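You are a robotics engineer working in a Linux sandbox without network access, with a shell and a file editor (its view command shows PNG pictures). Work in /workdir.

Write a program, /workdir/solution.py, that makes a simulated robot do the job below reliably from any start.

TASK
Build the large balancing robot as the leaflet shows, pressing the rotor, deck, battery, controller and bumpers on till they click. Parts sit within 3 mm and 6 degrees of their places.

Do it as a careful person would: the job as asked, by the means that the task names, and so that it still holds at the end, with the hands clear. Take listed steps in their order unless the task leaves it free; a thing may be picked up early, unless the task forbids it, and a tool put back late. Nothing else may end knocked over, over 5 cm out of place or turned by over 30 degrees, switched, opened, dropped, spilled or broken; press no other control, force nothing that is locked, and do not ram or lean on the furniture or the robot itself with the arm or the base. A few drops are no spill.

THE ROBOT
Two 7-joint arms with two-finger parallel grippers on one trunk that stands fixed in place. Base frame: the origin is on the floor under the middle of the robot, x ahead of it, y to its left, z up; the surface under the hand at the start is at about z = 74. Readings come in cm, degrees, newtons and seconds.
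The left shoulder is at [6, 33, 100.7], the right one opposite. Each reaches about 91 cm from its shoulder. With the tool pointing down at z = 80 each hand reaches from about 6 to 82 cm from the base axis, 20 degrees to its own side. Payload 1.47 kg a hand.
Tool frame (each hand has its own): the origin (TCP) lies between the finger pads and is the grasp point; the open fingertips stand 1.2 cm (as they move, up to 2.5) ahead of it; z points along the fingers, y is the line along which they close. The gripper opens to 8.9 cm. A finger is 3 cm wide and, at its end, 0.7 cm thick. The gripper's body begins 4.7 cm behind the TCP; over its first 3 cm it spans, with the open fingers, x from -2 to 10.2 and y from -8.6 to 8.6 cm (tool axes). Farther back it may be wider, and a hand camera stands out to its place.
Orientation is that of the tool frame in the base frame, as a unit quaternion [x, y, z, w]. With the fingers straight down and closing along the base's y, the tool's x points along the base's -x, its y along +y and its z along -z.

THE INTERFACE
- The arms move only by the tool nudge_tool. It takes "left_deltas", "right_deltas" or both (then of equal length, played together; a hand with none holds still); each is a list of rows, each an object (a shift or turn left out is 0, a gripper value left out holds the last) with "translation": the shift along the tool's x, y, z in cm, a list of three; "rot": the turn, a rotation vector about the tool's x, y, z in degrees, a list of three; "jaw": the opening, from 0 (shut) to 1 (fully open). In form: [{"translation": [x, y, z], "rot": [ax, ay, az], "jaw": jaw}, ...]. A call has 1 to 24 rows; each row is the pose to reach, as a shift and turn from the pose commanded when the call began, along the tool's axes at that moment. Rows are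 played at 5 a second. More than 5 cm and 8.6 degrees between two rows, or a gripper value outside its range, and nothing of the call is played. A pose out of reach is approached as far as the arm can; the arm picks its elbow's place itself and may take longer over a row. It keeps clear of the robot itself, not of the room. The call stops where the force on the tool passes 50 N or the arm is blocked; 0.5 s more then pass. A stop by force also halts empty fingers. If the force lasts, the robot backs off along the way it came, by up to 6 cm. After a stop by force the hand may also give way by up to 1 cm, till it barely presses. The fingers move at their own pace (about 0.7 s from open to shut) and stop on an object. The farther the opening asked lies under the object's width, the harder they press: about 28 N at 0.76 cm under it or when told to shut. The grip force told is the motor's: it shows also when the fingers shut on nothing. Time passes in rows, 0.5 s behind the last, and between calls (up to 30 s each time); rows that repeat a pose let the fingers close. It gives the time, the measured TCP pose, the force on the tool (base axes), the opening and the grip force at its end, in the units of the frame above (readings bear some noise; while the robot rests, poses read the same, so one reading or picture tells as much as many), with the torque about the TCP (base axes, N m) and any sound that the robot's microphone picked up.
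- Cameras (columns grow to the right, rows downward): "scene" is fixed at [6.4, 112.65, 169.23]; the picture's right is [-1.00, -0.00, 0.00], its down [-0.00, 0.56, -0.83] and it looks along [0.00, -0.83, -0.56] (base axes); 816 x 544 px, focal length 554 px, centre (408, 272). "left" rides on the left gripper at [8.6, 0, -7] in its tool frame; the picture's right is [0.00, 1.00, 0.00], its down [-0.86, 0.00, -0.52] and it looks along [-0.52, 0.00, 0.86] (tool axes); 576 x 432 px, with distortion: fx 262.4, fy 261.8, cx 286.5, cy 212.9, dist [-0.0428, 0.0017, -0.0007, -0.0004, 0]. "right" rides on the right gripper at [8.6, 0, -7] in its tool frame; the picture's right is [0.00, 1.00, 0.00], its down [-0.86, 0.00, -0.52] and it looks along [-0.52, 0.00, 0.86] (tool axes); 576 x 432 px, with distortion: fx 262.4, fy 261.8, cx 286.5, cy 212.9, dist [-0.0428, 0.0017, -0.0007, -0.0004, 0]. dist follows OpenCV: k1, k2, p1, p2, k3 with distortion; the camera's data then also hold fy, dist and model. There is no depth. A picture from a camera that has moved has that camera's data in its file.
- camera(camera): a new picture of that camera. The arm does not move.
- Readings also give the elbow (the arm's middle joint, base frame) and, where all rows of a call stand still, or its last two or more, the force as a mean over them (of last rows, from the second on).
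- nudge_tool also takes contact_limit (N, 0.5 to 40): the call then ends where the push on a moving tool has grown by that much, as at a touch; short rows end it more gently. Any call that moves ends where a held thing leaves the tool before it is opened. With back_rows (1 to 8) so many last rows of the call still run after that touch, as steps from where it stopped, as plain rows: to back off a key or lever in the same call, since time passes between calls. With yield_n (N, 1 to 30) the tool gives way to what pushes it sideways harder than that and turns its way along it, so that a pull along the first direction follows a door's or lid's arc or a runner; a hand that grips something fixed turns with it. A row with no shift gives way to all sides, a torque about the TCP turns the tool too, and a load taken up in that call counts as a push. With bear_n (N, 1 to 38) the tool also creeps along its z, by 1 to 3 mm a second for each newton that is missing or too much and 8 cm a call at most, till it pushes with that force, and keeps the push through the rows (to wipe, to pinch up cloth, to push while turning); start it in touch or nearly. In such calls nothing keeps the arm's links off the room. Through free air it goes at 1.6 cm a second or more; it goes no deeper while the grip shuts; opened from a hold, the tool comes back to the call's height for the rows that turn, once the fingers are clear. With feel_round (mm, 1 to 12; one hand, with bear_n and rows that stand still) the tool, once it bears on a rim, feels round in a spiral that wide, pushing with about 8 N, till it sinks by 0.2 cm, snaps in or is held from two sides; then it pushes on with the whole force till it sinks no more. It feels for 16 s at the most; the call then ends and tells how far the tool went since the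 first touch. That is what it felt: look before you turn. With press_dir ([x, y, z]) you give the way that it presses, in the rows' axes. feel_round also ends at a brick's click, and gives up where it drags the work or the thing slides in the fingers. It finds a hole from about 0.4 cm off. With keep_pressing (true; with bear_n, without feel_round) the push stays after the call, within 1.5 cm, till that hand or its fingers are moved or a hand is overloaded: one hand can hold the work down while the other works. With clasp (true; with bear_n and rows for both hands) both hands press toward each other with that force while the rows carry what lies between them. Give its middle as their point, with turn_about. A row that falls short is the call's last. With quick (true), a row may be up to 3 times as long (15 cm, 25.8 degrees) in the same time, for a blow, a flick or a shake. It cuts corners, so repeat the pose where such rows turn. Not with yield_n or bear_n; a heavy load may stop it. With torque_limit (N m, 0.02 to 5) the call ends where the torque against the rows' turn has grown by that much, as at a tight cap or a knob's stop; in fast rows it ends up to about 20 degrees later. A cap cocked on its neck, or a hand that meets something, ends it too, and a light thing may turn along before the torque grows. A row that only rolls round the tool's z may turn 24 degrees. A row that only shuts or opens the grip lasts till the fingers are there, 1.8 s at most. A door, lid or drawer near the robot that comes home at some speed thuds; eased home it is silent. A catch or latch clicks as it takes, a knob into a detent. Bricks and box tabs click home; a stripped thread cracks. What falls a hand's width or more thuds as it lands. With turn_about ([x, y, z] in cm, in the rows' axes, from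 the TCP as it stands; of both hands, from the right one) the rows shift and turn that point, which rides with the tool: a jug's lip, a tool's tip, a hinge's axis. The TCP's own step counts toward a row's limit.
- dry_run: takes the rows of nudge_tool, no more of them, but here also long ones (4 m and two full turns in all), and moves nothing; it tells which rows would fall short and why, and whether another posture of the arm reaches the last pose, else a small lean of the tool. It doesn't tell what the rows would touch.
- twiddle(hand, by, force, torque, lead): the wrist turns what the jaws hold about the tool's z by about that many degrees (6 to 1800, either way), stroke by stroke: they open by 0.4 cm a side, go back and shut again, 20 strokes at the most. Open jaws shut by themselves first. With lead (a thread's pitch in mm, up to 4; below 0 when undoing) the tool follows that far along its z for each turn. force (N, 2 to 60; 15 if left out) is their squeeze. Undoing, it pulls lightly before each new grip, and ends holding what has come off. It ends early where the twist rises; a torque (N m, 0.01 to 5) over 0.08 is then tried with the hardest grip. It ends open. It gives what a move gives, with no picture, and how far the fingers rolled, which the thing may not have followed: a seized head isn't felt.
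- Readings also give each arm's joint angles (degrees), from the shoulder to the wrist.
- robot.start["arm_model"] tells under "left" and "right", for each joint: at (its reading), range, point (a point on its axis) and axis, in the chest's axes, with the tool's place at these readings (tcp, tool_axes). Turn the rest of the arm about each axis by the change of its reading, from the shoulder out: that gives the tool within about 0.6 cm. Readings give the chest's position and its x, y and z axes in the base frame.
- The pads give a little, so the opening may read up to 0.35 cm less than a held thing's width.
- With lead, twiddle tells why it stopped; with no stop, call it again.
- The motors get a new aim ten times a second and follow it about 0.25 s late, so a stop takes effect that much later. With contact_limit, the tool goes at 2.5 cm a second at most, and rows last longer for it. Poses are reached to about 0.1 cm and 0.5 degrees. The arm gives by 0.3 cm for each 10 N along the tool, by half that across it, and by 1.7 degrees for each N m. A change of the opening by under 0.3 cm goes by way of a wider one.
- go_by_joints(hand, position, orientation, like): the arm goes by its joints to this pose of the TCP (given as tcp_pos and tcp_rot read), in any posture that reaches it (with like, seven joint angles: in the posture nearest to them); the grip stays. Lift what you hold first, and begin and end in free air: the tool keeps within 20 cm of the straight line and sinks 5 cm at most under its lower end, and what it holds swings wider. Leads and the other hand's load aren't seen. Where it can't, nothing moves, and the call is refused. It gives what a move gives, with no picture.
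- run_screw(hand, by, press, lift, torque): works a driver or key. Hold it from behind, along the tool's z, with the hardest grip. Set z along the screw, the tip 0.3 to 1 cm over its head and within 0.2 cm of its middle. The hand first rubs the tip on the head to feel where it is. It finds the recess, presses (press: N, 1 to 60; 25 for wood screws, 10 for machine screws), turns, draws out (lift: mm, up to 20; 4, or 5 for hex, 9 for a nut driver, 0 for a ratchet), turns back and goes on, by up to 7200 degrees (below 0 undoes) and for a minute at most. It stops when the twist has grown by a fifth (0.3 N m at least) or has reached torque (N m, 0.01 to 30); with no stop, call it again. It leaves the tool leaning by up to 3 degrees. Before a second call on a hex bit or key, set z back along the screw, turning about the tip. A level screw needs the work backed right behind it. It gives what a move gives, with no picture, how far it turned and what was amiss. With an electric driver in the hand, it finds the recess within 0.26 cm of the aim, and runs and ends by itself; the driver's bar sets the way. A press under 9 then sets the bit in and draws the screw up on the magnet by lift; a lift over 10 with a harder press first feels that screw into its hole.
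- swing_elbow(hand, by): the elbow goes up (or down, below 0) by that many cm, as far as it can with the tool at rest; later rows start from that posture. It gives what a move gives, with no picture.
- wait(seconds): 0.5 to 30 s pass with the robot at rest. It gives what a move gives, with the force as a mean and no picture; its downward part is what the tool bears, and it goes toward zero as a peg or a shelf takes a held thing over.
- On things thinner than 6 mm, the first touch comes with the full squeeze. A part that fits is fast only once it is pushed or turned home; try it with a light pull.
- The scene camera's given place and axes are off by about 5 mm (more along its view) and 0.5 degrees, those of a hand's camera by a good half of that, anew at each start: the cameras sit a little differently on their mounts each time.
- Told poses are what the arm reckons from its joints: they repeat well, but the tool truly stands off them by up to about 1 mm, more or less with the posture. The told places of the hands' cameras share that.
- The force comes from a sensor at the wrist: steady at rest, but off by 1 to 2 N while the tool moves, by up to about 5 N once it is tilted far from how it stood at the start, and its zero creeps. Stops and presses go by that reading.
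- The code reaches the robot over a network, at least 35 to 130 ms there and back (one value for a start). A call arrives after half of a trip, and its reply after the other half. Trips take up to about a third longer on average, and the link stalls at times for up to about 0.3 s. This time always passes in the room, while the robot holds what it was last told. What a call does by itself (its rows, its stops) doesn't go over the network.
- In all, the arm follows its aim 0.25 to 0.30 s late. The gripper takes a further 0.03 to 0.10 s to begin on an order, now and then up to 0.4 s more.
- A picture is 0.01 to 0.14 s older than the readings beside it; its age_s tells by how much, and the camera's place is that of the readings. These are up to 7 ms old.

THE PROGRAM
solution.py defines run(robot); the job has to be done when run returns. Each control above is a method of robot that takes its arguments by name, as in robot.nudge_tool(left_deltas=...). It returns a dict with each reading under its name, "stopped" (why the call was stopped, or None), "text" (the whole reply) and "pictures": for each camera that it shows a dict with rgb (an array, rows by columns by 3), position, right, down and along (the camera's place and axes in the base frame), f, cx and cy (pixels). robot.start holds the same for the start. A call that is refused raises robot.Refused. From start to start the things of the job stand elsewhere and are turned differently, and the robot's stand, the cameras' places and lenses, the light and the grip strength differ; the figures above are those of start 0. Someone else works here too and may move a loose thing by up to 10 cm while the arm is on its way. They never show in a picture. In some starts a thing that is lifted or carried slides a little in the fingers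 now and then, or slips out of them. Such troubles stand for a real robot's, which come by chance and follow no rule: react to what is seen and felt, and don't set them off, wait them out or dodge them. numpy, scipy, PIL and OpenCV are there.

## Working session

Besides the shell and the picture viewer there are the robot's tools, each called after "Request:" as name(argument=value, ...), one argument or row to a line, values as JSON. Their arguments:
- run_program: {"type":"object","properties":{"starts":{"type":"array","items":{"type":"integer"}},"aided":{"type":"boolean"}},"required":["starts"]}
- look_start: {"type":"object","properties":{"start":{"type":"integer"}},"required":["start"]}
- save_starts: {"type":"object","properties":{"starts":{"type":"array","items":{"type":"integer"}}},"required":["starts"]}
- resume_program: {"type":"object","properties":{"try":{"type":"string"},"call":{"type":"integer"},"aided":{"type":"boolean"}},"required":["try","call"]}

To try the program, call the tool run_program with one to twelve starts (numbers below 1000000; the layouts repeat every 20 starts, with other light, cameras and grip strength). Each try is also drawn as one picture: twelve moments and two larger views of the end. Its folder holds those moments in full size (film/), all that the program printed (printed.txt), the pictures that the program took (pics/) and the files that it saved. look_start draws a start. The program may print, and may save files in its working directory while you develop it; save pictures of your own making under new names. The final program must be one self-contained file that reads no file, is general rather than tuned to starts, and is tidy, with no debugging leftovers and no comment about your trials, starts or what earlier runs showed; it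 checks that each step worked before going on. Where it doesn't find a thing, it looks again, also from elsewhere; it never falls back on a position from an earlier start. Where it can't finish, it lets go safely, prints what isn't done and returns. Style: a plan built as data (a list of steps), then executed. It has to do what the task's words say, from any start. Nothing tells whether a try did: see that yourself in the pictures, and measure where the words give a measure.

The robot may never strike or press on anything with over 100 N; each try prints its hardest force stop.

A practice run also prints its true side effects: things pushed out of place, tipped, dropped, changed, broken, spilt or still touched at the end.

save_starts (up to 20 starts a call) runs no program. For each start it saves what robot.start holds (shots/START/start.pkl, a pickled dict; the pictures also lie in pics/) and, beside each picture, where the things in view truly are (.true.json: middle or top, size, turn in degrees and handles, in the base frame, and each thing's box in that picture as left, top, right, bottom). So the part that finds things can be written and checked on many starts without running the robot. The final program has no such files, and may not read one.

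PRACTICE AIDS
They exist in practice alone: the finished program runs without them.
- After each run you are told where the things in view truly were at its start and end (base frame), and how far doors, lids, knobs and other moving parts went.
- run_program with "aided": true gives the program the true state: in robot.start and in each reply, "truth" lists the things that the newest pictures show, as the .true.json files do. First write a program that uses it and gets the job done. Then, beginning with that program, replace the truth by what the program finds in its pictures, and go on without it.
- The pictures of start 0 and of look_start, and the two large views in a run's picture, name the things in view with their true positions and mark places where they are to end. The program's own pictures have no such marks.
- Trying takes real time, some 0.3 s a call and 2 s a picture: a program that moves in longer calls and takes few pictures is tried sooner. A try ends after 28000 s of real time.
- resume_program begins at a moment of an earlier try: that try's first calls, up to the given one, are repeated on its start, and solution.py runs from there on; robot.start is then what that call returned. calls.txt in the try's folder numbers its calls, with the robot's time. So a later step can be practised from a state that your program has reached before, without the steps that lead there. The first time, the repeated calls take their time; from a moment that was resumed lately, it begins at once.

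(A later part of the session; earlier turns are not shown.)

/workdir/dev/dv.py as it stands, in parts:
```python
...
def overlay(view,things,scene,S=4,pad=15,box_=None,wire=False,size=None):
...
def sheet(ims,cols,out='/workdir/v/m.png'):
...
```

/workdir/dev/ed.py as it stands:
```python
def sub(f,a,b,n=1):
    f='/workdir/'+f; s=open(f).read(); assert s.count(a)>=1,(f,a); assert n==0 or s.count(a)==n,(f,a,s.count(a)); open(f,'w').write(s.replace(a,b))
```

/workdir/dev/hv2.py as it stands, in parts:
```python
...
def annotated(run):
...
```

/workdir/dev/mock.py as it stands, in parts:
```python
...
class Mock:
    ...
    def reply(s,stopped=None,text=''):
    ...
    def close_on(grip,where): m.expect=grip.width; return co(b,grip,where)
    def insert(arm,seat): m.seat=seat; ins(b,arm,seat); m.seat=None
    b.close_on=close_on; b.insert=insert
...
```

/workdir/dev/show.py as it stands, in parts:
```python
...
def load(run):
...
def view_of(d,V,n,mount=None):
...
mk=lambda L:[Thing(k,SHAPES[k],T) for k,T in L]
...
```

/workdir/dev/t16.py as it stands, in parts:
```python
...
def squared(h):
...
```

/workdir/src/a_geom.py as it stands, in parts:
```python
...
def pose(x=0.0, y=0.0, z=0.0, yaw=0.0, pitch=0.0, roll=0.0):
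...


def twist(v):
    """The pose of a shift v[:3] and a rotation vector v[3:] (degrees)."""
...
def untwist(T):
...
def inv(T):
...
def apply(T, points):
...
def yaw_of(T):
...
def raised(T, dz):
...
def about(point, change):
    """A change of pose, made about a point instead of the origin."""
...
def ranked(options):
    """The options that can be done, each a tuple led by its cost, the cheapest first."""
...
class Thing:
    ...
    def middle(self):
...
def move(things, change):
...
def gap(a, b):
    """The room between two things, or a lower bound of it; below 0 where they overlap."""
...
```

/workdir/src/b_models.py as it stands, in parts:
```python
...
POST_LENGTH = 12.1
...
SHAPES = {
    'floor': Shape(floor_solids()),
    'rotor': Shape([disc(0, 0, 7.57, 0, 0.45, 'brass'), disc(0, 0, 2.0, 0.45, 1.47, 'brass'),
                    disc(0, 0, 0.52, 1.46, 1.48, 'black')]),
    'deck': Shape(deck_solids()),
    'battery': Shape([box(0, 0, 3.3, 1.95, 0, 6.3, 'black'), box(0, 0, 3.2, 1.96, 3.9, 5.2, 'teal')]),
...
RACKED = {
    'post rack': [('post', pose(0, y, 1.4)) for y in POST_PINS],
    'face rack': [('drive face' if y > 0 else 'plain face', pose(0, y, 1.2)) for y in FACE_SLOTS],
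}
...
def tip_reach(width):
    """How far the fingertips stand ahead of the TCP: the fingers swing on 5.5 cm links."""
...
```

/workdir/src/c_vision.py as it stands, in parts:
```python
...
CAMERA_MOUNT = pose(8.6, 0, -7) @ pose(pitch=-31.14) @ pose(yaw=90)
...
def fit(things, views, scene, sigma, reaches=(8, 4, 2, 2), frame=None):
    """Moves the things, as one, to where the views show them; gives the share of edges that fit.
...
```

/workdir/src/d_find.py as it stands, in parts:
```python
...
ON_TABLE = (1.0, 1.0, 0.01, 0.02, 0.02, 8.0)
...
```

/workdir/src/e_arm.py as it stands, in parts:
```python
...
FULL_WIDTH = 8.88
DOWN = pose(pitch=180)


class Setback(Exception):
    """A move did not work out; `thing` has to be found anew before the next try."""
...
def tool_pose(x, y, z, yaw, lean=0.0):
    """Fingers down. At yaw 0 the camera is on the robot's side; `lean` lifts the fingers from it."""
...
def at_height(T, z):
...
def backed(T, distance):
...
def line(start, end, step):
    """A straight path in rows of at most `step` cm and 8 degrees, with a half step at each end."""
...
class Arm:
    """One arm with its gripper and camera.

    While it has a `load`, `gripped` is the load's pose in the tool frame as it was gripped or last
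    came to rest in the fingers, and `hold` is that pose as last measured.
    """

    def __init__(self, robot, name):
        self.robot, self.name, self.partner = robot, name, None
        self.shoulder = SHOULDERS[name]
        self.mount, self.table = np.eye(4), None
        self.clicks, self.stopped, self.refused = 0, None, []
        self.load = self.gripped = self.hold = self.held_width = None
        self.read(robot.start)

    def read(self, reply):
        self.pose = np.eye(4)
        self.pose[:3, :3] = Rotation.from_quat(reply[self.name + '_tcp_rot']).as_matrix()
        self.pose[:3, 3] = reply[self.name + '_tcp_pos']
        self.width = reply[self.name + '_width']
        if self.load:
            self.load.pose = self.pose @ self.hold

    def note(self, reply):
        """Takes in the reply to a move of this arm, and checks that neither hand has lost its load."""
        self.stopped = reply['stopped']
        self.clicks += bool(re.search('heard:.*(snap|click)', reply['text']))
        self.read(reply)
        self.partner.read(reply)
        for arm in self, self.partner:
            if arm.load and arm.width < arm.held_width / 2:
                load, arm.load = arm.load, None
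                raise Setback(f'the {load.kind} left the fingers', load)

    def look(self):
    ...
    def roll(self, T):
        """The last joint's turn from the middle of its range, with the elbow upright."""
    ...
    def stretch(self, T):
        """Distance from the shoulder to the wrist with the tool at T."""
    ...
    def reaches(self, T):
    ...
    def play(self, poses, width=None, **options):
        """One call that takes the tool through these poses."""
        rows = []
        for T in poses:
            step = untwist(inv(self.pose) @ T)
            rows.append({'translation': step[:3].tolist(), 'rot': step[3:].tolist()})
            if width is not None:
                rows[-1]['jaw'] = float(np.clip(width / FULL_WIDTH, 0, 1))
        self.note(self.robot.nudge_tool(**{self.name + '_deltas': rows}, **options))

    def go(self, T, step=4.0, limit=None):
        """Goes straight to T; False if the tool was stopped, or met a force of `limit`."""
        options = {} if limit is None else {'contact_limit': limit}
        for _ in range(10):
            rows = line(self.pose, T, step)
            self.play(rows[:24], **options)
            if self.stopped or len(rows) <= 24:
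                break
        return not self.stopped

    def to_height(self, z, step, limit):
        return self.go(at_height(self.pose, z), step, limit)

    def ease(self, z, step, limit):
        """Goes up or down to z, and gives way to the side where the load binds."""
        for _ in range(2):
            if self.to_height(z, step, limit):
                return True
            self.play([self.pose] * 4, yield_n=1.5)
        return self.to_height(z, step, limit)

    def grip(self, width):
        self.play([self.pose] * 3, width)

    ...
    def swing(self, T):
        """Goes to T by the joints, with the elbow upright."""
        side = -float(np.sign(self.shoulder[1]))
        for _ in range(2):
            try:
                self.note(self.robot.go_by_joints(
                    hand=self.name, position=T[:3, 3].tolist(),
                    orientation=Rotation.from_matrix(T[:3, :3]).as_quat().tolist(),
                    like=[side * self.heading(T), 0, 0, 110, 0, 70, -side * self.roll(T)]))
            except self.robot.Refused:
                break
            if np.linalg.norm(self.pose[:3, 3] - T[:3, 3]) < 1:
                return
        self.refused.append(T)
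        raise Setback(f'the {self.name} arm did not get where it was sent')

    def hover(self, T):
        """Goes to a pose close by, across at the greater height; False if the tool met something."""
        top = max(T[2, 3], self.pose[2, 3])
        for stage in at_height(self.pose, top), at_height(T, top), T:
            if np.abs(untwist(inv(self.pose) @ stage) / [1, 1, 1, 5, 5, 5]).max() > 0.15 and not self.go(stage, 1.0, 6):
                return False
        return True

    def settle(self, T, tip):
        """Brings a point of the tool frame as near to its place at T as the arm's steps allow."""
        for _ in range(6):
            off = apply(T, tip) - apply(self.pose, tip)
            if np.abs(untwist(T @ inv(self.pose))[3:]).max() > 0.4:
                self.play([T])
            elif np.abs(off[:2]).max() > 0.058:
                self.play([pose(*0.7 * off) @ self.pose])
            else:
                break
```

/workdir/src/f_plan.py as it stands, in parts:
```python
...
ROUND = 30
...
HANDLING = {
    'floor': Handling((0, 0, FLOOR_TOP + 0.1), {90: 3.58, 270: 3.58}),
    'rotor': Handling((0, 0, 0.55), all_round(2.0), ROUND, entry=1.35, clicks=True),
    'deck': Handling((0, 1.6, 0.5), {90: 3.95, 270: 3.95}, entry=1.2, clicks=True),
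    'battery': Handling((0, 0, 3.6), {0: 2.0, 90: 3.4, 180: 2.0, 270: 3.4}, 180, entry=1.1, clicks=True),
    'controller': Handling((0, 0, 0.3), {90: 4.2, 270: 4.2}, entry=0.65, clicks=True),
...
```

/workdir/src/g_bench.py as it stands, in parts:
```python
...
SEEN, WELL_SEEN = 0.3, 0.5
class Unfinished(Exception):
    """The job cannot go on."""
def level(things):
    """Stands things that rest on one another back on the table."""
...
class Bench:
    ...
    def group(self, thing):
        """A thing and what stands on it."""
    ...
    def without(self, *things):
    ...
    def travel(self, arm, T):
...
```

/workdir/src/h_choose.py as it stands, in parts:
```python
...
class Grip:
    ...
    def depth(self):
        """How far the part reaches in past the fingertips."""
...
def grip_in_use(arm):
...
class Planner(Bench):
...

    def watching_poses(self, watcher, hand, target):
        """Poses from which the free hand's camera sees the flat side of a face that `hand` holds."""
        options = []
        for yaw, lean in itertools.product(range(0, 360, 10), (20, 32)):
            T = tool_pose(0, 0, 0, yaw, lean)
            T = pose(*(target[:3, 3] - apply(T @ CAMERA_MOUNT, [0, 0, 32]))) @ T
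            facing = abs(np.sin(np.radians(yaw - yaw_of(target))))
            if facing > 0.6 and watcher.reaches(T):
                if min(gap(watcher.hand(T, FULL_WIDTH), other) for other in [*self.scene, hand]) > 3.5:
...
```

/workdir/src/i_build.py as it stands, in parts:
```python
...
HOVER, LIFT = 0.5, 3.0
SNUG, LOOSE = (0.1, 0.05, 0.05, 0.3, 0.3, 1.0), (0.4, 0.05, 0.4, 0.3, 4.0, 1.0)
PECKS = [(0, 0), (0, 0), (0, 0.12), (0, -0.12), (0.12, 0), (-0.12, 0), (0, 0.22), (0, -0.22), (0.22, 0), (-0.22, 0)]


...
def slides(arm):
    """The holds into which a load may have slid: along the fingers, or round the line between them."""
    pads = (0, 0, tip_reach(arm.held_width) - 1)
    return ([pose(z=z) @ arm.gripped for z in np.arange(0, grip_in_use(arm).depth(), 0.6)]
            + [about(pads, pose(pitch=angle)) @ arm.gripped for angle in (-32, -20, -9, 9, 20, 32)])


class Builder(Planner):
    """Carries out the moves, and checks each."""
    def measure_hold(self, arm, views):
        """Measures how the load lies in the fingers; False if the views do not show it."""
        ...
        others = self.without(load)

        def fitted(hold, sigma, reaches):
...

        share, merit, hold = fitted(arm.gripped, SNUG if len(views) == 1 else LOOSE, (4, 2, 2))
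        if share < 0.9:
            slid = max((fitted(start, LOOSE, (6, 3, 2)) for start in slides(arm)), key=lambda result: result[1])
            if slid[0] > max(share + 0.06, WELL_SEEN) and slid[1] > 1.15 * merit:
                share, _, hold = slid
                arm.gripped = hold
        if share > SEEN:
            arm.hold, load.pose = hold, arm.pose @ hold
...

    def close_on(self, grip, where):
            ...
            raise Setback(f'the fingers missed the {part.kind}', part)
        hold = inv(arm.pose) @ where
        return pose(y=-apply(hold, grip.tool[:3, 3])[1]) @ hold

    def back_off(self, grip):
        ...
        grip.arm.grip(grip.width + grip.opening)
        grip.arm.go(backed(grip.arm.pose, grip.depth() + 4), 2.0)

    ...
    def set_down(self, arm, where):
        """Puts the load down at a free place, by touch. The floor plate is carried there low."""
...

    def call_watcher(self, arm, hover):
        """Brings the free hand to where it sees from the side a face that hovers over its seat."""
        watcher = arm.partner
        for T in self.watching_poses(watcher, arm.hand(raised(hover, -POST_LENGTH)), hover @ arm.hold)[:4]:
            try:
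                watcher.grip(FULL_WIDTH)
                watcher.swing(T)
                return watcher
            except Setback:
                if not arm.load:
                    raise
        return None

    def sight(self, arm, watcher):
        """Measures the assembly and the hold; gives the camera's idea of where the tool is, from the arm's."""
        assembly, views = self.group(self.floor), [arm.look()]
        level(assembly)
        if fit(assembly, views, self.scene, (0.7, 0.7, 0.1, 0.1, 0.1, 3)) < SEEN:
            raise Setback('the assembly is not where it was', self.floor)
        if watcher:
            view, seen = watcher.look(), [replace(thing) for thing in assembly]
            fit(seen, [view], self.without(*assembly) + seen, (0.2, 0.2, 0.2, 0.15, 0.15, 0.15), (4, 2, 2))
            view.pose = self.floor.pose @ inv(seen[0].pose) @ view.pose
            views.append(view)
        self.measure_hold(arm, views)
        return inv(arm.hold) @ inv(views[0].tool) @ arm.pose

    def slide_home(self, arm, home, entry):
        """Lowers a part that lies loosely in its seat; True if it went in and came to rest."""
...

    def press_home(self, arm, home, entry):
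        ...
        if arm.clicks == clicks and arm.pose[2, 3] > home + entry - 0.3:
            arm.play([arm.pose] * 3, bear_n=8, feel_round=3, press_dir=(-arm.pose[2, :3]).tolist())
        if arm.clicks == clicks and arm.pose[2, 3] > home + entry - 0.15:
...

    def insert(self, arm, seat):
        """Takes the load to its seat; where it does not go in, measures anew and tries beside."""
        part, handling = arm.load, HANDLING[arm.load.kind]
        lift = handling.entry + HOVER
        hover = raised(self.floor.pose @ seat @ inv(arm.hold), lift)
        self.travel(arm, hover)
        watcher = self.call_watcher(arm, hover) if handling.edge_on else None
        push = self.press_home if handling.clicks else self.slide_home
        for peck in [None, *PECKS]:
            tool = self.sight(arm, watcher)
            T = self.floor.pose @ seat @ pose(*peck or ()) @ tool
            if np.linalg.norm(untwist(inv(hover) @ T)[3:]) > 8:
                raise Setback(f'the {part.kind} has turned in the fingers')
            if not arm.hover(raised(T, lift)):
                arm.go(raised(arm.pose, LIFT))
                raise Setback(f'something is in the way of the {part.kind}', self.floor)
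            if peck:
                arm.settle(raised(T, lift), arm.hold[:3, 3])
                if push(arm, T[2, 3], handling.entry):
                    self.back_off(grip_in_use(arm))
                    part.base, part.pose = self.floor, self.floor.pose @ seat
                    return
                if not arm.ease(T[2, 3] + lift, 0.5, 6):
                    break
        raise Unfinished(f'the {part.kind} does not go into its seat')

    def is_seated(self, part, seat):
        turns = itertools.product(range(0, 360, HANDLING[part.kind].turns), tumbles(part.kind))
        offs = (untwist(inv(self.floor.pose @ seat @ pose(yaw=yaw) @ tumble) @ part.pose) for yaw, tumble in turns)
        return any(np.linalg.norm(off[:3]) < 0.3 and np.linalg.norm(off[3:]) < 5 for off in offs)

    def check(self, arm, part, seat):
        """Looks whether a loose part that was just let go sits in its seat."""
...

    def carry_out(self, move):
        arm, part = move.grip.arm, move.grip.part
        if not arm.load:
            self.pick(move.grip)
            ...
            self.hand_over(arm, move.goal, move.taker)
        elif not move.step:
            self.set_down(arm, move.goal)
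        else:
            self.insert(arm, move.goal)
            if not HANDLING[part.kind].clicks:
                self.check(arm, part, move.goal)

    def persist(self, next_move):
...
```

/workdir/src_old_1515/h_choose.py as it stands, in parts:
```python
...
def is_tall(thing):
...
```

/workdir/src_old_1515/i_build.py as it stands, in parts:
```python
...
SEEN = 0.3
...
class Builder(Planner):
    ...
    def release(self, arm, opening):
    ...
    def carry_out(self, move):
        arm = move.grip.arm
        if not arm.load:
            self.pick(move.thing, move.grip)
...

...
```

```bash
cd /workdir/dev; python - <<'E'
from ed import sub
sub('src/i_build.py','''SNUG, LOOSE = (0.1, 0.05, 0.05, 0.3, 0.3, 1.0), (0.4, 0.05, 0.4, 0.3, 4.0, 1.0)
PECKS = [(0, 0), (0, 0), (0, 0.12), (0, -0.12), (0.12, 0), (-0.12, 0), (0, 0.22), (0, -0.22), (0.22, 0), (-0.22, 0)]
''','''SNUG, LOOSE = (0.04, 0.05, 0.3, 0.1, 0.3, 0.2), (0.4, 0.05, 0.4, 0.05, 4.0, 0.05)
PECKS = [(0, 0), (0, 0), (0.12, 0), (-0.12, 0), (0, 0.1), (0, -0.1), (0.22, 0), (-0.22, 0), (0, 0.2), (0, -0.2)]
''')
sub('src/i_build.py','''    """The holds into which a load may have slid: along the fingers, or round the line between them."""
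    pads = (0, 0, tip_reach(arm.held_width) - 1)
    return ([pose(z=z) @ arm.gripped for z in np.arange(0, grip_in_use(arm).depth(), 0.6)]
            + [about(pads, pose(pitch=angle)) @ arm.gripped for angle in (-32, -20, -9, 9, 20, 32)])
''','''    """The holds into which a load may have slid along the fingers."""
    return [pose(z=z) @ arm.gripped for z in np.arange(0.5, grip_in_use(arm).depth(), 0.6)]


def swings(arm):
    """The holds into which a load may have swung between the fingers; of a round one that cannot be seen."""
    pads = (0, 0, tip_reach(arm.held_width) - 1)
    angles = () if HANDLING[arm.load.kind].turns == ROUND else (-32, -20, -9, 0, 9, 20, 32)
    return [about(pads, pose(pitch=angle)) @ arm.gripped for angle in angles]
''')
sub('src/i_build.py','''        share, merit, hold = fitted(arm.gripped, SNUG if len(views) == 1 else LOOSE, (4, 2, 2))
        if share < 0.9:
            slid = max((fitted(start, LOOSE, (6, 3, 2)) for start in slides(arm)), key=lambda result: result[1])
            if slid[0] > max(share + 0.06, WELL_SEEN) and slid[1] > 1.15 * merit:
                share, _, hold = slid
                arm.gripped = hold
''','''        usual = SNUG if len(views) == 1 else LOOSE
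        share, merit, hold = fitted(arm.gripped, usual, (4, 2, 2))
        for starts, sigma, doubtful, gain in (slides, usual, 0.95, 1.1), (swings, LOOSE, 0.6, 1.4):
            for start in starts(arm) if share < doubtful else ():
                other = fitted(start, sigma, (6, 3, 2))
                if other[0] > max(share, WELL_SEEN) and other[1] > gain * merit:
                    share, merit, hold = other
                    arm.gripped = hold
''')
sub('src/i_build.py','''        hold = inv(arm.pose) @ where
        return pose(y=-apply(hold, grip.tool[:3, 3])[1]) @ hold
''','''        kept_by_the_pads = [1, 0, 1, 0, 1, 0]
        return twist(untwist(inv(arm.pose) @ T) * kept_by_the_pads) @ inv(grip.tool)
''')
E
cat > t18.py <<'E'
from t16 import *
import types
np.set_printoptions(precision=2)
def trial(h,anchor):
    vs=h['v']; load=Thing(h['kind'],SHAPES[h['kind']],vs[0].tool@anchor)
    arm=types.SimpleNamespace(load=load,gripped=anchor,hold=anchor,held_width=h['width'],pose=vs[0].tool)
    b=Builder.__new__(Builder); b.scene=h['sc']+[load]
    t0=time.time(); ok=b.measure_hold(arm,vs); return ok,arm.hold,arm.gripped is not anchor,time.time()-t0
if __name__=='__main__':
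  for run in sys.argv[1:]:
    print(run); last=None
    for h in annotated(run):
        if h['pick']==last: continue
        last=h['pick']; g0=squared(h)
        ok,H,slid,dt=trial(h,g0); out=['%s%s %s %.1fs'%('' if ok else 'UNSEEN ','SLID' if slid else '',H[:3,3]-g0[:3,3],dt)]
        tests=[pose(z=-s) for s in ((0.3,0.7,1.2,2.0) if h['kind'] in ('post','battery','drive face','plain face') else (0.25,0.5,0.8))]
        if h['kind'] in('deck','plain face','post','battery'): tests+=[about((0,0,1.4),pose(pitch=a)) for a in (-5,14)]
        for ch in tests:
            ok,H2,slid,dt=trial(h,ch@g0); e=H2[:3,3]-H[:3,3]; r=untwist(H2@inv(H))[4]
            out.append('ok' if ok and np.abs(e).max()<0.08 and abs(r)<0.7 else '%sx%.2f z%.2f r%.1f'%('' if ok else 'U ',e[0],e[2],r))
        print(h['v'][0].n,'%-6s'%h['kind'][:6],' | '.join(out),flush=True)
E
(python t18.py 017_start3 > /tmp/a.txt &  python t18.py 017_start0 > /tmp/b.txt; wait); cat /tmp/a.txt /tmp/b.txt
```

```text
017_start3
47 rotor   [0.02 0.02 0.04] 0.0s | ok | ok | ok
65 bumper  [-0.01 -0.03  0.05] 0.1s | ok | ok | ok
99 floor   [-0.07  0.07  0.04] 6.5s | ok | ok | ok
116 rotor   [-0.01  0.03 -0.02] 0.1s | ok | ok | ok
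137 deck    [-0.08  0.02  0.09] 0.1s | ok | ok | ok | x-0.01 z0.10 r1.0 | x-0.02 z0.10 r1.0
159 batter  [-0.04  0.02 -0.01] 0.0s | ok | ok | ok | ok | x-0.32 z0.48 r-4.7 | ok
179 contro  [0.02 0.04 0.  ] 0.1s | ok | ok | ok
202 post    [ 0.01  0.04 -0.1 ] 0.7s | ok | ok | ok | ok | x-0.59 z1.26 r-4.5 | x-0.08 z0.21 r-0.4
225 post    [-0.05  0.04  0.1 ] 0.6s | ok | ok | ok | ok | x-0.53 z1.06 r-4.2 | ok
246 post    [-0.02  0.02  0.08] 0.5s | ok | ok | ok | ok | x-0.61 z1.22 r-4.4 | ok
270 post    [-0.01  0.05  0.11] 0.5s | ok | ok | ok | ok | x-0.58 z1.12 r-4.4 | ok
295 drive   [0.07 0.03 0.11] 1.6s | ok | ok | ok | ok
339 drive   [0.06 0.01 0.05] 0.8s | ok | ok | ok | ok
365 plain   [-0.27  0.05  0.09] 1.2s | ok | ok | ok | ok | ok | ok
393 plain   [-0.25  0.04  0.11] 1.1s | ok | ok | ok | ok | ok | ok
419 top     [0.   0.02 0.57] 0.6s | ok | ok | ok
440 bumper  [-0.01  0.02  0.01] 0.1s | ok | ok | ok
458 bumper  [ 0.01 -0.06 -0.05] 0.1s | ok | ok | ok
497 bumper  [-0.01  0.02  0.05] 0.1s | ok | ok | ok
517 bumper  [ 0.01 -0.03 -0.03] 0.1s | ok | ok | ok
554 bumper  [-0.01  0.02 -0.02] 0.1s | ok | ok | ok
573 bumper  [0.   0.03 0.01] 0.2s | x-0.00 z-0.39 r-0.0 | U x-0.00 z-0.51 r-0.0 | U x-0.00 z-0.81 r-0.0
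017_start0
47 rotor   [ 0.02  0.05 -0.03] 0.1s | ok | ok | ok
67 deck    [-0.06  0.06  0.05] 0.1s | ok | ok | ok | ok | ok
89 batter  [0.02 0.06 0.02] 0.1s | ok | ok | ok | ok | x-0.36 z0.58 r-4.9 | ok
115 contro  [-0.03  0.07 -0.01] 0.3s | ok | ok | ok
137 post    [-0.01  0.03  0.06] 0.7s | ok | ok | ok | ok | x-0.55 z1.20 r-4.3 | ok
160 post   SLID [-0.03  0.    1.25] 0.7s | ok | ok | x0.02 z-2.43 r0.1 | x0.01 z-2.18 r0.1 | x-0.54 z1.14 r-4.2 | x-0.29 z-0.61 r-3.9
185 post    [-0.01 -0.01 -0.05] 0.5s | x0.08 z-0.22 r0.4 | x0.08 z-0.23 r0.3 | x0.08 z-0.23 r0.3 | x0.08 z-0.23 r0.3 | x-0.57 z1.23 r-4.3 | x-0.27 z-0.28 r-3.9
207 post    [-0.03  0.    0.05] 0.7s | ok | ok | ok | ok | x-0.55 z1.15 r-4.3 | ok
230 drive   [0.02 0.02 0.05] 1.3s | ok | ok | ok | ok
274 drive   [0.37 0.02 0.07] 0.9s | ok | ok | ok | ok
302 plain   [-0.24  0.01  0.16] 1.6s | ok | ok | ok | ok | ok | ok
329 plain   [-0.25  0.02  0.06] 1.4s | ok | ok | ok | ok | ok | ok
353 top     [-0.02  0.04  0.02] 0.8s | ok | ok | ok
373 bumper  [ 0.02  0.01 -0.03] 0.1s | ok | ok | ok
392 bumper  [-0.    0.02 -0.05] 0.1s | ok | ok | ok
411 bumper  [-0.    0.03 -0.05] 0.1s | ok | ok | ok
450 bumper  [ 0.01  0.04 -0.  ] 0.1s | ok | ok | ok
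475 bumper  [ 0.01 -0.01 -0.01] 0.1s | ok | ok | ok
494 bumper  [ 0.    0.01 -0.01] 0.2s | ok | ok | ok
512 bumper  [-0.02  0.04 -0.04] 0.1s | ok | ok | ok
```

```bash
cd /workdir/dev; python - <<'E'
from ed import sub
f='src/e_arm.py'
sub(f,'''DOWN = pose(pitch=180)
''','''DOWN = pose(pitch=180)
FINEST_STEP = np.array([0.1, 0.1, 0.1, 0.5, 0.5, 0.5])
''')
sub(f,'''    While it has a `load`, `gripped` is''','''    `pose` is where the tool reads, `aim` where it was last sent; they differ by the arm's finest step.
    While it has a `load`, `gripped` is''')
sub(f,'''        self.load = self.gripped = self.hold = self.held_width = None
''','''        self.load = self.gripped = self.hold = self.held_width = self.aim = None
''')
sub(f,'''        self.width = reply[self.name + '_width']
''','''        self.width = reply[self.name + '_width']
        if self.aim is None or np.any(np.abs(untwist(inv(self.aim) @ self.pose)) > 1.5 * FINEST_STEP):
            self.aim = self.pose
''')
sub(f,'''    def note(self, reply):
        """Takes in the reply to a move of this arm, and checks that neither hand has lost its load."""
        self.stopped = reply['stopped']
''','''    def note(self, reply, aim):
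        """Takes in the reply to a move of this arm, and checks that neither hand has lost its load."""
        self.stopped = reply['stopped']
        self.aim = None if self.stopped else aim
''')
sub(f,"step = untwist(inv(self.pose) @ T)\n            rows","step = untwist(inv(self.aim) @ T)\n            rows")
sub(f,"rows}, **options))","rows}, **options), poses[-1])")
sub(f,"rows = line(self.pose, T, step)","rows = line(self.aim, T, step)")
sub(f,"return self.go(at_height(self.pose, z), step, limit)","return self.go(at_height(self.aim, z), step, limit)")
sub(f,"self.play([self.pose] * 4, yield_n=1.5)","self.play([self.aim] * 4, yield_n=1.5)\n            self.aim = self.pose")
sub(f,"self.play([self.pose] * 3, width)","self.play([self.aim] * 3, width)")
sub(f,"-side * self.roll(T)]))","-side * self.roll(T)]), T)")
sub(f,'''        top = max(T[2, 3], self.pose[2, 3])
        for stage in at_height(self.pose, top), at_height(T, top), T:
            if np.abs(untwist(inv(self.pose) @ stage) / [1, 1, 1, 5, 5, 5]).max() > 0.15 and not self.go(stage, 1.0, 6):
                return False
        return True
''','''        top = max(T[2, 3], self.aim[2, 3])
        for stage in at_height(self.aim, top), at_height(T, top), T:
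            if np.any(np.abs(untwist(inv(self.aim) @ stage)) > 1.5 * FINEST_STEP) and not self.go(stage, 1.0, 6):
                return False
        return True
''')
sub(f,'''            off = apply(T, tip) - apply(self.pose, tip)
            if np.abs(untwist(T @ inv(self.pose))[3:]).max() > 0.4:
                self.play([T])
            elif np.abs(off[:2]).max() > 0.058:
                self.play([pose(*0.7 * off) @ self.pose])
            else:
                break
''','''            point = apply(self.pose, tip)
            off = np.r_[apply(T, tip) - point, untwist(T @ inv(self.pose))[3:]]
            off *= np.abs(off) > FINEST_STEP * (0.55, 0.55, 2, 0.65, 0.65, 0.65)
            if not off.any():
                break
            self.play([about(point, twist(0.7 * off)) @ self.aim])
''')
f='src/i_build.py'
s=open('/workdir/'+f).read()
a=s.index('    def call_watcher('); b=s.index('    def slide_home(')
s=s[:a]+'''    def call_watcher(self, arm, hover):
        """Brings the free hand to where it sees from the side a load that hovers over its seat."""
        watcher = arm.partner
        for T in self.watching_poses(arm, hover)[:4]:
            try:
                watcher.grip(FULL_WIDTH)
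                watcher.swing(T)
                return watcher
            except Setback:
                if not arm.load:
                    raise
        return None

    def sight(self, arm, watcher):
        """Measures where the assembly stands; gives the views, the watcher's brought into line with the arm's."""
        assembly, views = self.group(self.floor), [arm.look()]
        level(assembly)
        if fit(assembly, views, self.scene, (0.7, 0.7, 0.1, 0.1, 0.1, 3)) < SEEN:
            raise Setback('the assembly is not where it was', self.floor)
        if watcher:
            view, seen = watcher.look(), [replace(thing) for thing in assembly]
            fit(seen, [view], self.without(*assembly) + seen, (0.2, 0.2, 0.2, 0.15, 0.15, 0.15), (4, 2, 2))
            view.pose = self.floor.pose @ inv(seen[0].pose) @ view.pose
            views.append(view)
        return views

'''+s[b:]
a=s.index('    def insert('); b=s.index('    def is_seated(')
s=s[:a]+'''    def insert(self, arm, seat):
        """Takes the load to its seat; where it does not go in, measures anew and tries beside."""
        part, handling = arm.load, HANDLING[arm.load.kind]
        lift = handling.entry + HOVER
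        hover = raised(self.floor.pose @ seat @ inv(arm.hold), lift)
        self.travel(arm, hover)
        watcher = self.call_watcher(arm, hover) if handling.edge_on else None
        push = self.press_home if handling.clicks else self.slide_home
        for peck in [None, *PECKS]:
            views = self.sight(arm, watcher)
            self.measure_hold(arm, views)
            T = self.floor.pose @ seat @ pose(*peck or ()) @ inv(views[0].tool @ arm.hold) @ arm.pose
            if np.linalg.norm(untwist(inv(hover) @ T)[3:]) > 8:
                raise Setback(f'the {part.kind} has turned in the fingers')
            if not arm.hover(raised(T, lift)):
                arm.ease(arm.pose[2, 3] + LIFT, 0.5, 6)
            elif not peck:
                continue
            else:
                arm.settle(raised(T, lift), apply(arm.hold, (0, 0, handling.entry / 3)))
                if push(arm, T[2, 3], handling.entry):
                    return self.release(arm, seat, watcher)
                if not arm.ease(T[2, 3] + lift, 0.5, 6):
                    break
            if part.is_tall() and not watcher:
                watcher = self.call_watcher(arm, hover)
        raise Unfinished(f'the {part.kind} does not go into its seat')

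'''+s[b:]
a=s.index('    def check('); b=s.index('    def carry_out(')
s=s[:a]+'''    def release(self, arm, seat, watcher):
        """Lets the load go in its seat; if it is of those that do not click, looks whether it sits there."""
        part = arm.load
        self.back_off(grip_in_use(arm))
        part.base, part.pose = self.floor, self.floor.pose @ seat
        if not HANDLING[part.kind].clicks:
            views, trial = self.sight(arm, watcher), replace(part)
            share = fit([trial], views, self.without(part) + [trial], (0.1, 0.1, 0.3, 0.5, 0.5, 1), (6, 3, 2))
            if share < SEEN or not self.is_seated(trial, seat):
                part.base = None
                raise Setback(f'the {part.kind} does not seem to sit in its seat', part)
        level(self.group(self.floor))

'''+s[b:]
open('/workdir/'+f,'w').write(s)
sub(f,'''        elif not move.step:
            self.set_down(arm, move.goal)
        else:
            self.insert(arm, move.goal)
            if not HANDLING[part.kind].clicks:
                self.check(arm, part, move.goal)
''','''        elif move.step:
            self.insert(arm, move.goal)
        else:
            self.set_down(arm, move.goal)
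''')
sub(f,"        arm, part = move.grip.arm, move.grip.part\n        if not arm.load:","        arm = move.grip.arm\n        if not arm.load:")
sub(f,"            views, trial = self.sight(arm, watcher), replace(part)\n","            views = self.sight(arm, watcher)\n            trial = replace(part)\n")
sub(f,"arm.play([arm.pose] * 3, bear_n=8, feel_round=3, press_dir=(-arm.pose[2, :3]).tolist())","arm.play([arm.aim] * 3, bear_n=8, feel_round=3, press_dir=(-arm.pose[2, :3]).tolist())\n            arm.aim = arm.pose")
sub(f,"grip.arm.go(backed(grip.arm.pose,","grip.arm.go(backed(grip.arm.aim,")
f='src/h_choose.py'
s=open('/workdir/'+f).read()
a=s.index('    def watching_poses(')
s=s[:a]+'''    def watching_poses(self, arm, hover):
        """Poses from which the other hand's camera sees from the side what this arm holds at `hover`."""
        watcher, hand, options = arm.partner, arm.hand(raised(hover, -POST_LENGTH)), []
        for yaw, lean in itertools.product(range(0, 360, 10), (20, 32)):
            T = tool_pose(0, 0, 0, yaw, lean)
            T = pose(*(apply(hover, arm.hold[:3, 3]) - apply(T @ CAMERA_MOUNT, [0, 0, 32]))) @ T
            facing = abs(np.sin(np.radians(yaw - yaw_of(hover))))
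            if facing > 0.6 and watcher.reaches(T):
                if min(gap(watcher.hand(T, FULL_WIDTH), other) for other in [*self.scene, hand]) > 3.5:
                    options.append((watcher.stretch(T) / 20 - facing + (watcher.roll(T) / 150) ** 4, T))
        return [T for _, T in ranked(options)]
'''
open('/workdir/'+f,'w').write(s)
E
cat mock.py; cat t7.py
```

```text
# smoke test: a kinematic mock robot with no physics; pictures are blank and fits are stubbed
from t7 import *
class Mock:
    class Refused(Exception): pass
    def __init__(s,start): s.start=start; s.T={h:Arm(s,h).pose for h in('left','right')}; s.w={'left':8.88,'right':8.88}; s.n=0
    def reply(s,stopped=None,text=''):
        s.n+=1; r=dict(stopped=stopped,text=text)
        for h,T in s.T.items(): r[h+'_tcp_pos']=T[:3,3].tolist(); r[h+'_tcp_rot']=Rotation.from_matrix(T[:3,:3]).as_quat().tolist(); r[h+'_width']=s.w[h]
        return r
    def camera(s,camera):
        C=s.T[camera]@CAMERA_MOUNT; p=dict(s.start['pictures'][camera]); p.update(right=C[:3,0],down=C[:3,1],along=C[:3,2]); return dict(pictures={camera:p})
    def go_by_joints(s,hand,position,orientation,like):
        T=np.eye(4); T[:3,:3]=Rotation.from_quat(orientation).as_matrix(); T[:3,3]=position; s.T[hand]=T; return s.reply()
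    def nudge_tool(s,left_deltas=None,right_deltas=None,**k):
        h='left' if left_deltas else 'right'; rows=left_deltas or right_deltas; assert len(rows)<=24; r=rows[-1]
        s.T[h]=s.T[h]@twist(np.r_[r['translation'],r['rot']])
        if 'jaw' in r: s.w[h]=r['jaw']*8.88 or s.expect
        a=s.b.arms[h=='left']
        if a.load and s.seat is not None and 'contact_limit' in k:
            d=(s.b.floor.pose@s.seat)[2,3]-(s.T[h]@a.hold)[2,3]
            if d>0: s.T[h]=raised(s.T[h],d); return s.reply('contact','heard: snap')
        if a.load and 'contact_limit' in k:
            d=74-replace(a.load,pose=s.T[h]@a.hold).lowest()
            if d>0: s.T[h]=raised(s.T[h],d); return s.reply('contact')
        return s.reply()
import dv
G=Builder.pick.__globals__
G['fit']=lambda *a,**k:0.95
for st in map(int,sys.argv[1:]):
    b0=bench(st); m=Mock(b0.arms[0].robot.start); b=Builder(m); b.scene,b.table,b.floor=b0.scene,b0.table,b0.floor; m.b=b; m.seat=None
    co=Builder.close_on; ins=Builder.insert
    def close_on(grip,where): m.expect=grip.width; return co(b,grip,where)
    def insert(arm,seat): m.seat=seat; ins(b,arm,seat); m.seat=None
    b.close_on=close_on; b.insert=insert
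    if st==5:
        t=[t for t in b.scene if t.kind=='battery'][0]; t.pose=resting(t.shape,t.pose@pose(roll=90))
    b.persist(b.make_room); steps=list(PLAN)
    while steps: steps.remove(b.build([q for q in steps if q.kind==steps[0].kind]))
    b.let_go(); print(st,'calls',m.n)
# offline planner test on the layouts
from data import *
class R: pass
def bench(s):
    r=R(); r.start=pickle.load(open(f'/workdir/shots/{s}/start.pkl','rb')); b=Builder(r)
    f=sorted(glob.glob(f'/workdir/runs/*_start{s}/scene.pkl'))
    if f:
        d=pickle.load(open(f[-1],'rb')); b.scene=[Thing(k,SHAPES[k],T) for k,T,_ in d['scene']]; b.table=footprint(GRID[d['table']] if d['table'].dtype==bool else d['table'])
        for t,(_,_,i) in zip(b.scene,d['scene']): t.base=None if i is None else b.scene[i]
    else:
        b.scene=truth_things(s); x0=min(t.pose[0,3] for t in b.scene)-4
        b.table=footprint(GRID[(GRID[...,0]>x0)&(np.abs(GRID[...,1]-5)<58)])
        for t in b.scene:
            if t.kind=='post': t.base=[q for q in b.scene if q.kind=='post rack'][0]
            if t.kind.endswith('face'): t.base=[q for q in b.scene if q.kind=='face rack'][0]
    b.floor=[t for t in b.scene if t.kind=='floor'][0]
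    return b
def simulate(b,steps,parts,out):
    for k in range(5):
        m=b.choose(steps,parts); g=m.grip; t=g.part; parts=[t]; held=b.holder()
        pl='' if held else '%.0f'%lean_of(t.pose@g.tool)
        if m.taker:
            out.append('PASS[%s %s lean%s w%.1f meet %.0f/%.0f room %.2f]'%(t.kind[:3],g.arm.name[0],pl,g.width,lean_of(m.goal@g.tool),lean_of(m.goal@m.taker.tool),gap(g.hand(m.goal),m.taker.hand(m.goal))))
            g.arm.load=None; a=m.taker.arm; a.pose=m.goal@m.taker.tool; a.width=m.taker.width
            a.take(t,max((inv(m.taker.tool)@u for u in tumbles(t.kind)),key=lambda T:-T[2,2])); t.pose=a.pose@a.hold; continue
        g.arm.load=None
        if not m.step:
            out.append('RELAY[%s %s lean%s/%.0f %s->%s]'%(t.kind[:3],g.arm.name[0],pl,lean_of(m.goal@g.tool),t.pose[:2,3].round(),(m.goal[:3,3]-[0,0,74]).round(1))); t.pose=m.goal; t.base=None; level([t]); continue
        c=(0 if held else awkwardness(g,t.pose,b.without(t)))+awkwardness(g,b.floor.pose@m.goal,b.without(t))
        txt='%s:%s%.0f'%(t.kind[:2],g.arm.name[0],c)+(' lean'+pl if pl not in('','0') else '')
        if HANDLING[t.kind].edge_on:
            tg=raised(b.floor.pose@m.goal,12.6); txt+='w%d'%len(b.watching_poses(g.arm.partner,g.arm.hand(raised(tg@g.tool,-12.1),.3),tg))
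        out.append(txt); t.pose=b.floor.pose@m.goal; t.base=b.floor; return m.step
    raise Unfinished('loop')
if __name__=='__main__':
  for s in map(int,sys.argv[1:]):
    b=bench(s); out=[]; t0=time.time()
    try:
        while m:=b.make_room():
            t=m.grip.part; out.append('SHIFT[%s %s %s->%s]'%(t.kind,m.grip.arm.name[0],t.pose[:2,3].round(),m.goal[:2,3].round())); t.pose=m.goal
        steps=list(PLAN)
        while steps:
            parts=[t for t in b.scene if t.kind==steps[0].kind and t.base is not b.floor]
            if not parts: steps.pop(0); continue
            steps.remove(simulate(b,[q for q in steps if q.kind==steps[0].kind],parts,out))
    except Unfinished as e: out.append('FAIL '+str(e))
    print(s,'%.0fs'%(time.time()-t0),' '.join(out),flush=True)
```

```bash
cd /workdir/dev; sed -i 's/tg=raised(b.floor.pose@m.goal,12.6); txt+=.*/tg=raised(b.floor.pose@m.goal,12.6); g.arm.hold=inv(g.tool); txt+="w%d"%len(b.watching_poses(g.arm,tg@g.tool))/' t7.py; python mock.py 3 5; for s in 0 3 13; do echo == $s; grep "MOVE\|fit " ../runs/017_start$s/trace.txt | awk '/MOVE/{printf "\n%s: ",$3} /fit floor/{printf "F%s ",$6} /fit /&&!/fit floor/{for(i=1;i<=NF;i++) if($i=="share") printf "%s ",$(i+1)}'; done
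```

```text
3 calls 333
5 calls 300
== 0

rotor: 0.90 F0.88 F0.87 
deck: 0.85 0.61 F0.79 F0.79 
battery: 0.90 F0.90 F0.79 
controller: 0.73 0.49 F0.79 F0.67 
post: 0.89 F0.83 F0.80 F0.79 0.93 
post: 0.91 F0.79 F0.77 F0.80 0.81 
post: 0.94 F0.77 F0.84 F0.80 0.87 
post: 0.84 F0.85 F0.82 F0.81 0.63 
drive: 0.47 F0.80 F0.77 F0.80 F0.77 F0.79 0.84 
drive: 0.73 F0.74 F0.77 F0.72 F0.76 F0.78 0.73 
plain: 0.96 F0.77 F0.85 F0.80 F0.84 F0.74 0.61 
plain: 0.97 F0.67 F0.88 F0.71 F0.88 F0.70 0.66 
top: 0.93 F0.65 F0.60 F0.75 0.90 
bumper: 0.93 F0.66 F0.60 
bumper: 0.86 F0.74 F0.67 
bumper: 0.84 F0.62 
bumper: F0.65 
bumper: 
bumper: 0.91 F0.64 
bumper: F0.66 F0.62 
bumper: 
bumper: 0.91 F0.63 F0.59 
bumper: 0.83 
bumper: 0.93 F0.68 F0.62 == 3

rotor: 0.92 
bumper: 0.70 
floor: F0.82 F0.44 F0.45 F0.51 
rotor: 0.78 F0.85 F0.80 
deck: 0.83 0.54 F0.82 F0.75 
battery: 0.93 F0.90 F0.81 
controller: 0.71 0.50 F0.80 F0.74 
post: 0.86 F0.85 F0.84 F0.82 0.95 
post: 0.86 F0.85 F0.86 F0.79 0.91 
post: 0.92 F0.78 F0.78 F0.78 0.97 
post: 0.82 F0.80 F0.81 F0.79 0.61 
drive: 0.65 F0.78 F0.81 F0.80 F0.80 F0.75 0.80 
drive: 0.54 F0.75 F0.87 F0.72 F0.88 F0.68 0.73 
plain: 0.93 F0.76 F0.85 F0.78 F0.84 F0.73 0.53 
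plain: 0.92 F0.63 F0.84 F0.66 F0.83 F0.62 0.69 
top: 0.94 F0.53 F0.48 F0.65 0.80 
bumper: 0.88 F0.67 F0.61 
bumper: 0.80 F0.67 
bumper: F0.65 
bumper: 
bumper: 0.80 F0.64 F0.60 
bumper: 0.90 F0.70 
bumper: 
bumper: 0.90 F0.67 F0.65 
bumper: 0.81 F0.65 F0.63 == 13

bumper: 0.88 
rotor: 0.88 F0.97 F0.97 
deck: 0.83 0.61 F0.93 F0.85 
battery: 0.80 F0.89 F0.78 
controller: 0.66 0.43 F0.83 F0.75 
post: 0.88 F0.77 F0.74 F0.80 0.95 
post: 0.94 F0.77 F0.78 F0.85 0.95 
post: 0.91 F0.92 F0.91 F0.89 0.86 
post: 0.92 F0.80 F0.79 F0.80 0.93 
drive: 0.55 F0.83 F0.73 F0.83 F0.71 F0.83 0.76 
drive: 0.59 F0.81 F0.75 F0.77 F0.74 F0.72 0.79 
plain: 0.95 F0.70 F0.82 F0.72 F0.82 F0.65 0.83 
plain: 0.93 F0.66 F0.82 F0.68 F0.83 F0.66 0.79 
top: 0.97 F0.73 F0.55 F0.67 0.83 
bumper: 0.85 F0.61 F0.54 
bumper: 
bumper: 0.83 F0.59 F0.56 
bumper: 
bumper: 0.93 F0.63 F0.55 
bumper: 0.85 F0.61 F0.54 
bumper: 0.88 F0.61 F0.53 
bumper: 
bumper: 0.83 F0.59 
bumper: F0.65 
bumper: 
bumper: 0.85 F0.59 
bumper: F0.63 F0.59 
```

```bash
cd /workdir/dev; cat > t19.py <<'E'
from show import *
np.set_printoptions(precision=2)
rng=np.random.default_rng(0)
for run in sys.argv[2:]:
    d,V,F=load(run); seen=set()
    for ns,th,sc,s in F:
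        if len(ns)!=1: continue
        if sys.argv[1]=='asm':
            if th[0][0]!='floor' or s<0.45 or len(th) in seen: continue
            seen.add(len(th)); sg,re_=(0.7,0.7,0.1,0.1,0.1,3),(8,4,2,2)
        else:
            if len(th)!=1 or th[0][1][2,3]>76 or th[0][0]=='floor' or ns[0] in seen or abs(V[ns[0]][2]-8.88)<0.2 or np.hypot(*(V[ns[0]][1]-th[0][1])[:2,3])>2 or V[ns[0]][1][2,3]>94: continue
            seen.add(ns[0]); sg,re_=(1,1,0.03,0.02,0.02,5),(12,6,3,2)
        v=view_of(d,V,ns[0]); sc=mk(sc); out=[]
        for dist in (0,0.7,1.2,1.2,2,2,3,5,8):
            T=mk(th); a=rng.uniform(0,6.3); P0=T[0].pose.copy()
            move(T,about(P0[:3,3],pose(dist*np.cos(a),dist*np.sin(a),0,dist*rng.normal(0,2))))
            sh=fit(T,[v],T+sc,sg,re_,pose(*T[0].middle()) if len(T)==1 else None); e=np.linalg.norm((T[0].pose-P0)[:2,3])
            out.append(('%.2f ' if e<0.15 else '%.2f!')%sh)
        print(ns[0],'%-6s'%th[0][0][:6],len(th),' '.join(out))
E
python t19.py asm 017_start3 & python t19.py pick 017_start13 > /tmp/b.txt; wait; cat /tmp/b.txt
```

```text
92 floor  1 0.83  0.83  0.83  0.83  0.83  0.83  0.03! 0.26! 0.02!
137 floor  2 0.82  0.82  0.82  0.82  0.30! 0.26! 0.22! 0.05! 0.12!
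159 floor  3 0.90  0.90  0.90  0.90  0.36! 0.32! 0.11! 0.08! 0.03!
179 floor  4 0.80  0.80  0.29! 0.80  0.30! 0.29! 0.20! 0.06! 0.03!
202 floor  5 0.85  0.85  0.85  0.85  0.30! 0.28! 0.33! 0.14! 0.06!
213 floor  6 0.82  0.82  0.82  0.82  0.25! 0.19! 0.05! 0.07! 0.10!
234 floor  7 0.79  0.79  0.29! 0.29! 0.17! 0.08! 0.05! 0.15! 0.03!
258 floor  8 0.78  0.78  0.26! 0.78  0.30! 0.78  0.10! 0.10! 0.03!
281 floor  9 0.79  0.79  0.79  0.79  0.12! 0.32! 0.17! 0.06! 0.06!
307 floor  10 0.75  0.79  0.75  0.21! 0.16! 0.16! 0.07! 0.06! 0.05!
350 floor  11 0.68  0.35! 0.25! 0.30! 0.12! 0.23! 0.16! 0.07! 0.07!
378 floor  12 0.65  0.65  0.29! 0.17! 0.24! 0.10! 0.22! 0.07! 0.08!
406 floor  13 0.60  0.53  0.25! 0.23! 0.09! 0.15! 0.08! 0.08! 0.11!
428 floor  14 0.64  0.64  0.19! 0.40! 0.07! 0.09! 0.14! 0.06! 0.06!
458 floor  15 0.68  0.68  0.69  0.24! 0.14! 0.12! 0.11! 0.08! 0.10!
517 floor  16 0.70  0.70  0.71  0.17! 0.14! 0.13! 0.09! 0.05! 0.08!
573 floor  17 0.64  0.64  0.22! 0.22! 0.10! 0.13! 0.05! 0.04! 0.08!
39 bumper 1 0.87  0.87  0.87  0.88  0.88  0.87  0.00! 0.00! 0.21!
56 rotor  1 0.91  0.90  0.90  0.90  0.08! 0.09! 0.14! 0.03! 0.07!
76 deck   1 0.84  0.84  0.38! 0.38! 0.38! 0.84  0.28! 0.09! 0.00!
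96 batter 1 0.82  0.82  0.82  0.82  0.08! 0.82  0.08! 0.00! 0.00!
116 contro 1 0.66  0.66  0.25! 0.36! 0.11! 0.17! 0.16! 0.00! 0.00!
138 post   1 0.88  0.88  0.88  0.88  0.25! 0.88  0.11! 0.11! 0.30!
159 post   1 0.94  0.94  0.94  0.94  0.78! 0.27! 0.20! 0.81! 0.12!
181 post   1 0.94  0.93  0.91  0.93  0.40! 0.56! 0.06! 0.03! 0.07!
204 post   1 0.95  0.95  0.94  0.94  0.96  0.96  0.10! 0.11! 0.27!
227 drive  1 0.55  0.56  0.59  0.50! 0.20! 0.51! 0.19! 0.19! 0.00!
271 drive  1 0.61  0.60  0.56! 0.51! 0.17! 0.49! 0.17! 0.05! 0.06!
297 plain  1 0.95  0.95  0.92! 0.92! 0.55! 0.07! 0.93! 0.03! 0.02!
325 plain  1 0.93  0.90! 0.93  0.93  0.08! 0.01! 0.05! 0.16! 0.07!
350 top    1 0.97  0.97  0.97  0.97  0.05! 0.08! 0.29! 0.04! 0.02!
372 bumper 1 0.84  0.85  0.87  0.86  0.00! 0.00! 0.00! 0.00! 0.00!
412 bumper 1 0.83  0.86  0.83  0.87  0.02! 0.03! 0.00! 0.00! 0.02!
451 bumper 1 0.93  0.93  0.93  0.93  0.00! 0.00! 0.00! 0.00! 0.00!
471 bumper 1 0.85  0.82  0.85  0.85  0.00! 0.85  0.00! 0.11! 0.00!
489 bumper 1 0.89  0.89  0.86  0.88  0.88  0.89  0.00! 0.00! 0.00!
511 bumper 1 0.53  0.53  0.52  0.24! 0.03! 0.12! 0.01! 0.17! 0.17!
532 bumper 1 0.85  0.85  0.85  0.87  0.88  0.00! 0.00! 0.00! 0.00!
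```

```bash
cd /workdir/dev; cat > t20.py <<'E'
from show import *
np.set_printoptions(precision=2)
rng=np.random.default_rng(0); ims=[]
for run in sys.argv[1:]:
    d,V,F=load(run); seen=set()
    for ns,th,sc,s in F:
        if len(ns)!=1 or th[0][0] not in('post','drive face','plain face') or len(th)!=1 or th[0][1][2,3]>75.5 or ns[0] in seen or abs(V[ns[0]][2]-8.88)<0.2 or np.hypot(*(V[ns[0]][1]-th[0][1])[:2,3])>2 or V[ns[0]][1][2,3]>94: continue
        seen.add(ns[0]); v=view_of(d,V,ns[0]); out=[]
        for dist in (0,1,2,3,4.6,5.6):
            S=mk(sc); part=mk(th)[0]; P=part.pose.copy(); rack=[t for t in S if t.kind==part.kind[-4:]+' rack'][0]
            if np.linalg.norm((rack.pose-P)[:2,3])>10: break
            loc=inv(rack.pose)@P; part.pose=rack.pose@min([T for k,T in RACKED[rack.kind]],key=lambda T:np.linalg.norm((T-loc)[:3,3]))
            G=[rack,part]+[t for t in S if t.kind[-4:]==part.kind[-4:] and np.linalg.norm((rack.pose-t.pose)[:2,3])<9.5]
            a=rng.uniform(0,6.3) if dist<4 else np.pi/2; move(G,rack.pose@pose(dist*np.cos(a),dist*np.sin(a))@inv(rack.pose))
            sh=fit(G,[v],S+[part],ON_TABLE); e=untwist(inv(P)@part.pose)
            out.append('%.2f'%sh+(' %s'%e[[0,1,5]] if dist==0 else '!' if np.abs(e[:2]).max()>0.6 else ''))
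            if dist==0 and run.endswith('t0') and part.kind!='post': ims.append(overlay(v,G,S+[part],size=500))
        print(ns[0],part.kind,*out)
sheet(ims,2)
E
python t20.py 017_start3 017_start0 017_start13
```

```text
194 post 0.86 [-0.01  0.01 -0.67] 0.86 0.06! 0.20! 0.58! 0.58!
217 post 0.85 [-0.01 -0.07 -1.02] 0.85 0.19! 0.67 0.54! 0.54!
238 post 0.91 [-0.01 -0.   -0.37] 0.15! 0.91 0.10! 0.71! 0.71!
262 post 0.71 [-0.03  0.01 -0.94] 0.71 0.18! 0.14! 0.13! 0.12!
285 drive face 0.51 [-0.11  0.08  0.04] 0.51 0.11! 0.08! 0.12! 0.29!
307 drive face
329 drive face 0.47 [0.02 0.24 0.01] 0.47 0.11! 0.07! 0.21! 0.25!
355 plain face 0.82 [-0.28  0.01 -0.11] 0.82 0.32! 0.27! 0.12! 0.37!
378 plain face
383 plain face 0.86 [-0.23  0.01 -0.05] 0.86 0.31! 0.10! 0.16! 0.14!
406 plain face
129 post 0.81 [-0.01 -0.02 -0.45] 0.81 0.07! 0.55! 0.55! 0.56!
152 post 0.84 [-0.01 -0.07 -0.3 ] 0.84 0.14! 0.05! 0.54! 0.54!
177 post 0.91 [ 0.01  0.05 -0.21] 0.91 0.07! 0.05! 0.43! 0.34!
199 post 0.83 [0.07 0.   0.66] 0.83 0.26! 0.04! 0.19! 0.19!
220 drive face 0.54 [-0.07  0.18  0.07] 0.54 0.10! 0.13! 0.13! 0.26!
264 drive face 0.57 [0.38 0.21 0.28] 0.57 0.08! 0.05! 0.17! 0.26!
292 plain face 0.78 [-0.21  0.    0.06] 0.78 0.23! 0.07! 0.15! 0.30!
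314 plain face
319 plain face 0.95 [-0.18  0.    0.09] 0.30! 0.95 0.07! 0.17! 0.16!
138 post 0.80 [-0.01 -0.17 -0.51] 0.80 0.81 0.27! 0.52! 0.53!
159 post 0.83 [-0.    0.02 -0.24] 0.83 0.06! 0.11! 0.74! 0.74!
181 post 0.87 [-0.03  0.   -0.24] 0.87 0.33! 0.20! 0.18! 0.19!
204 post 0.83 [-0.06  0.01  0.42] 0.83 0.83 0.20! 0.21! 0.22!
227 drive face 0.49 [-0.03  0.09  0.25] 0.49 0.19! 0.16! 0.10! 0.30!
271 drive face 0.46 [-0.05  0.16  0.09] 0.16! 0.15! 0.13! 0.14! 0.22!
297 plain face 0.73 [-0.29 -0.    0.05] 0.73 0.36! 0.30! 0.14! 0.35!
325 plain face 0.83 [-0.28 -0.01 -0.04] 0.83 0.52! 0.83 0.16! 0.15!
```

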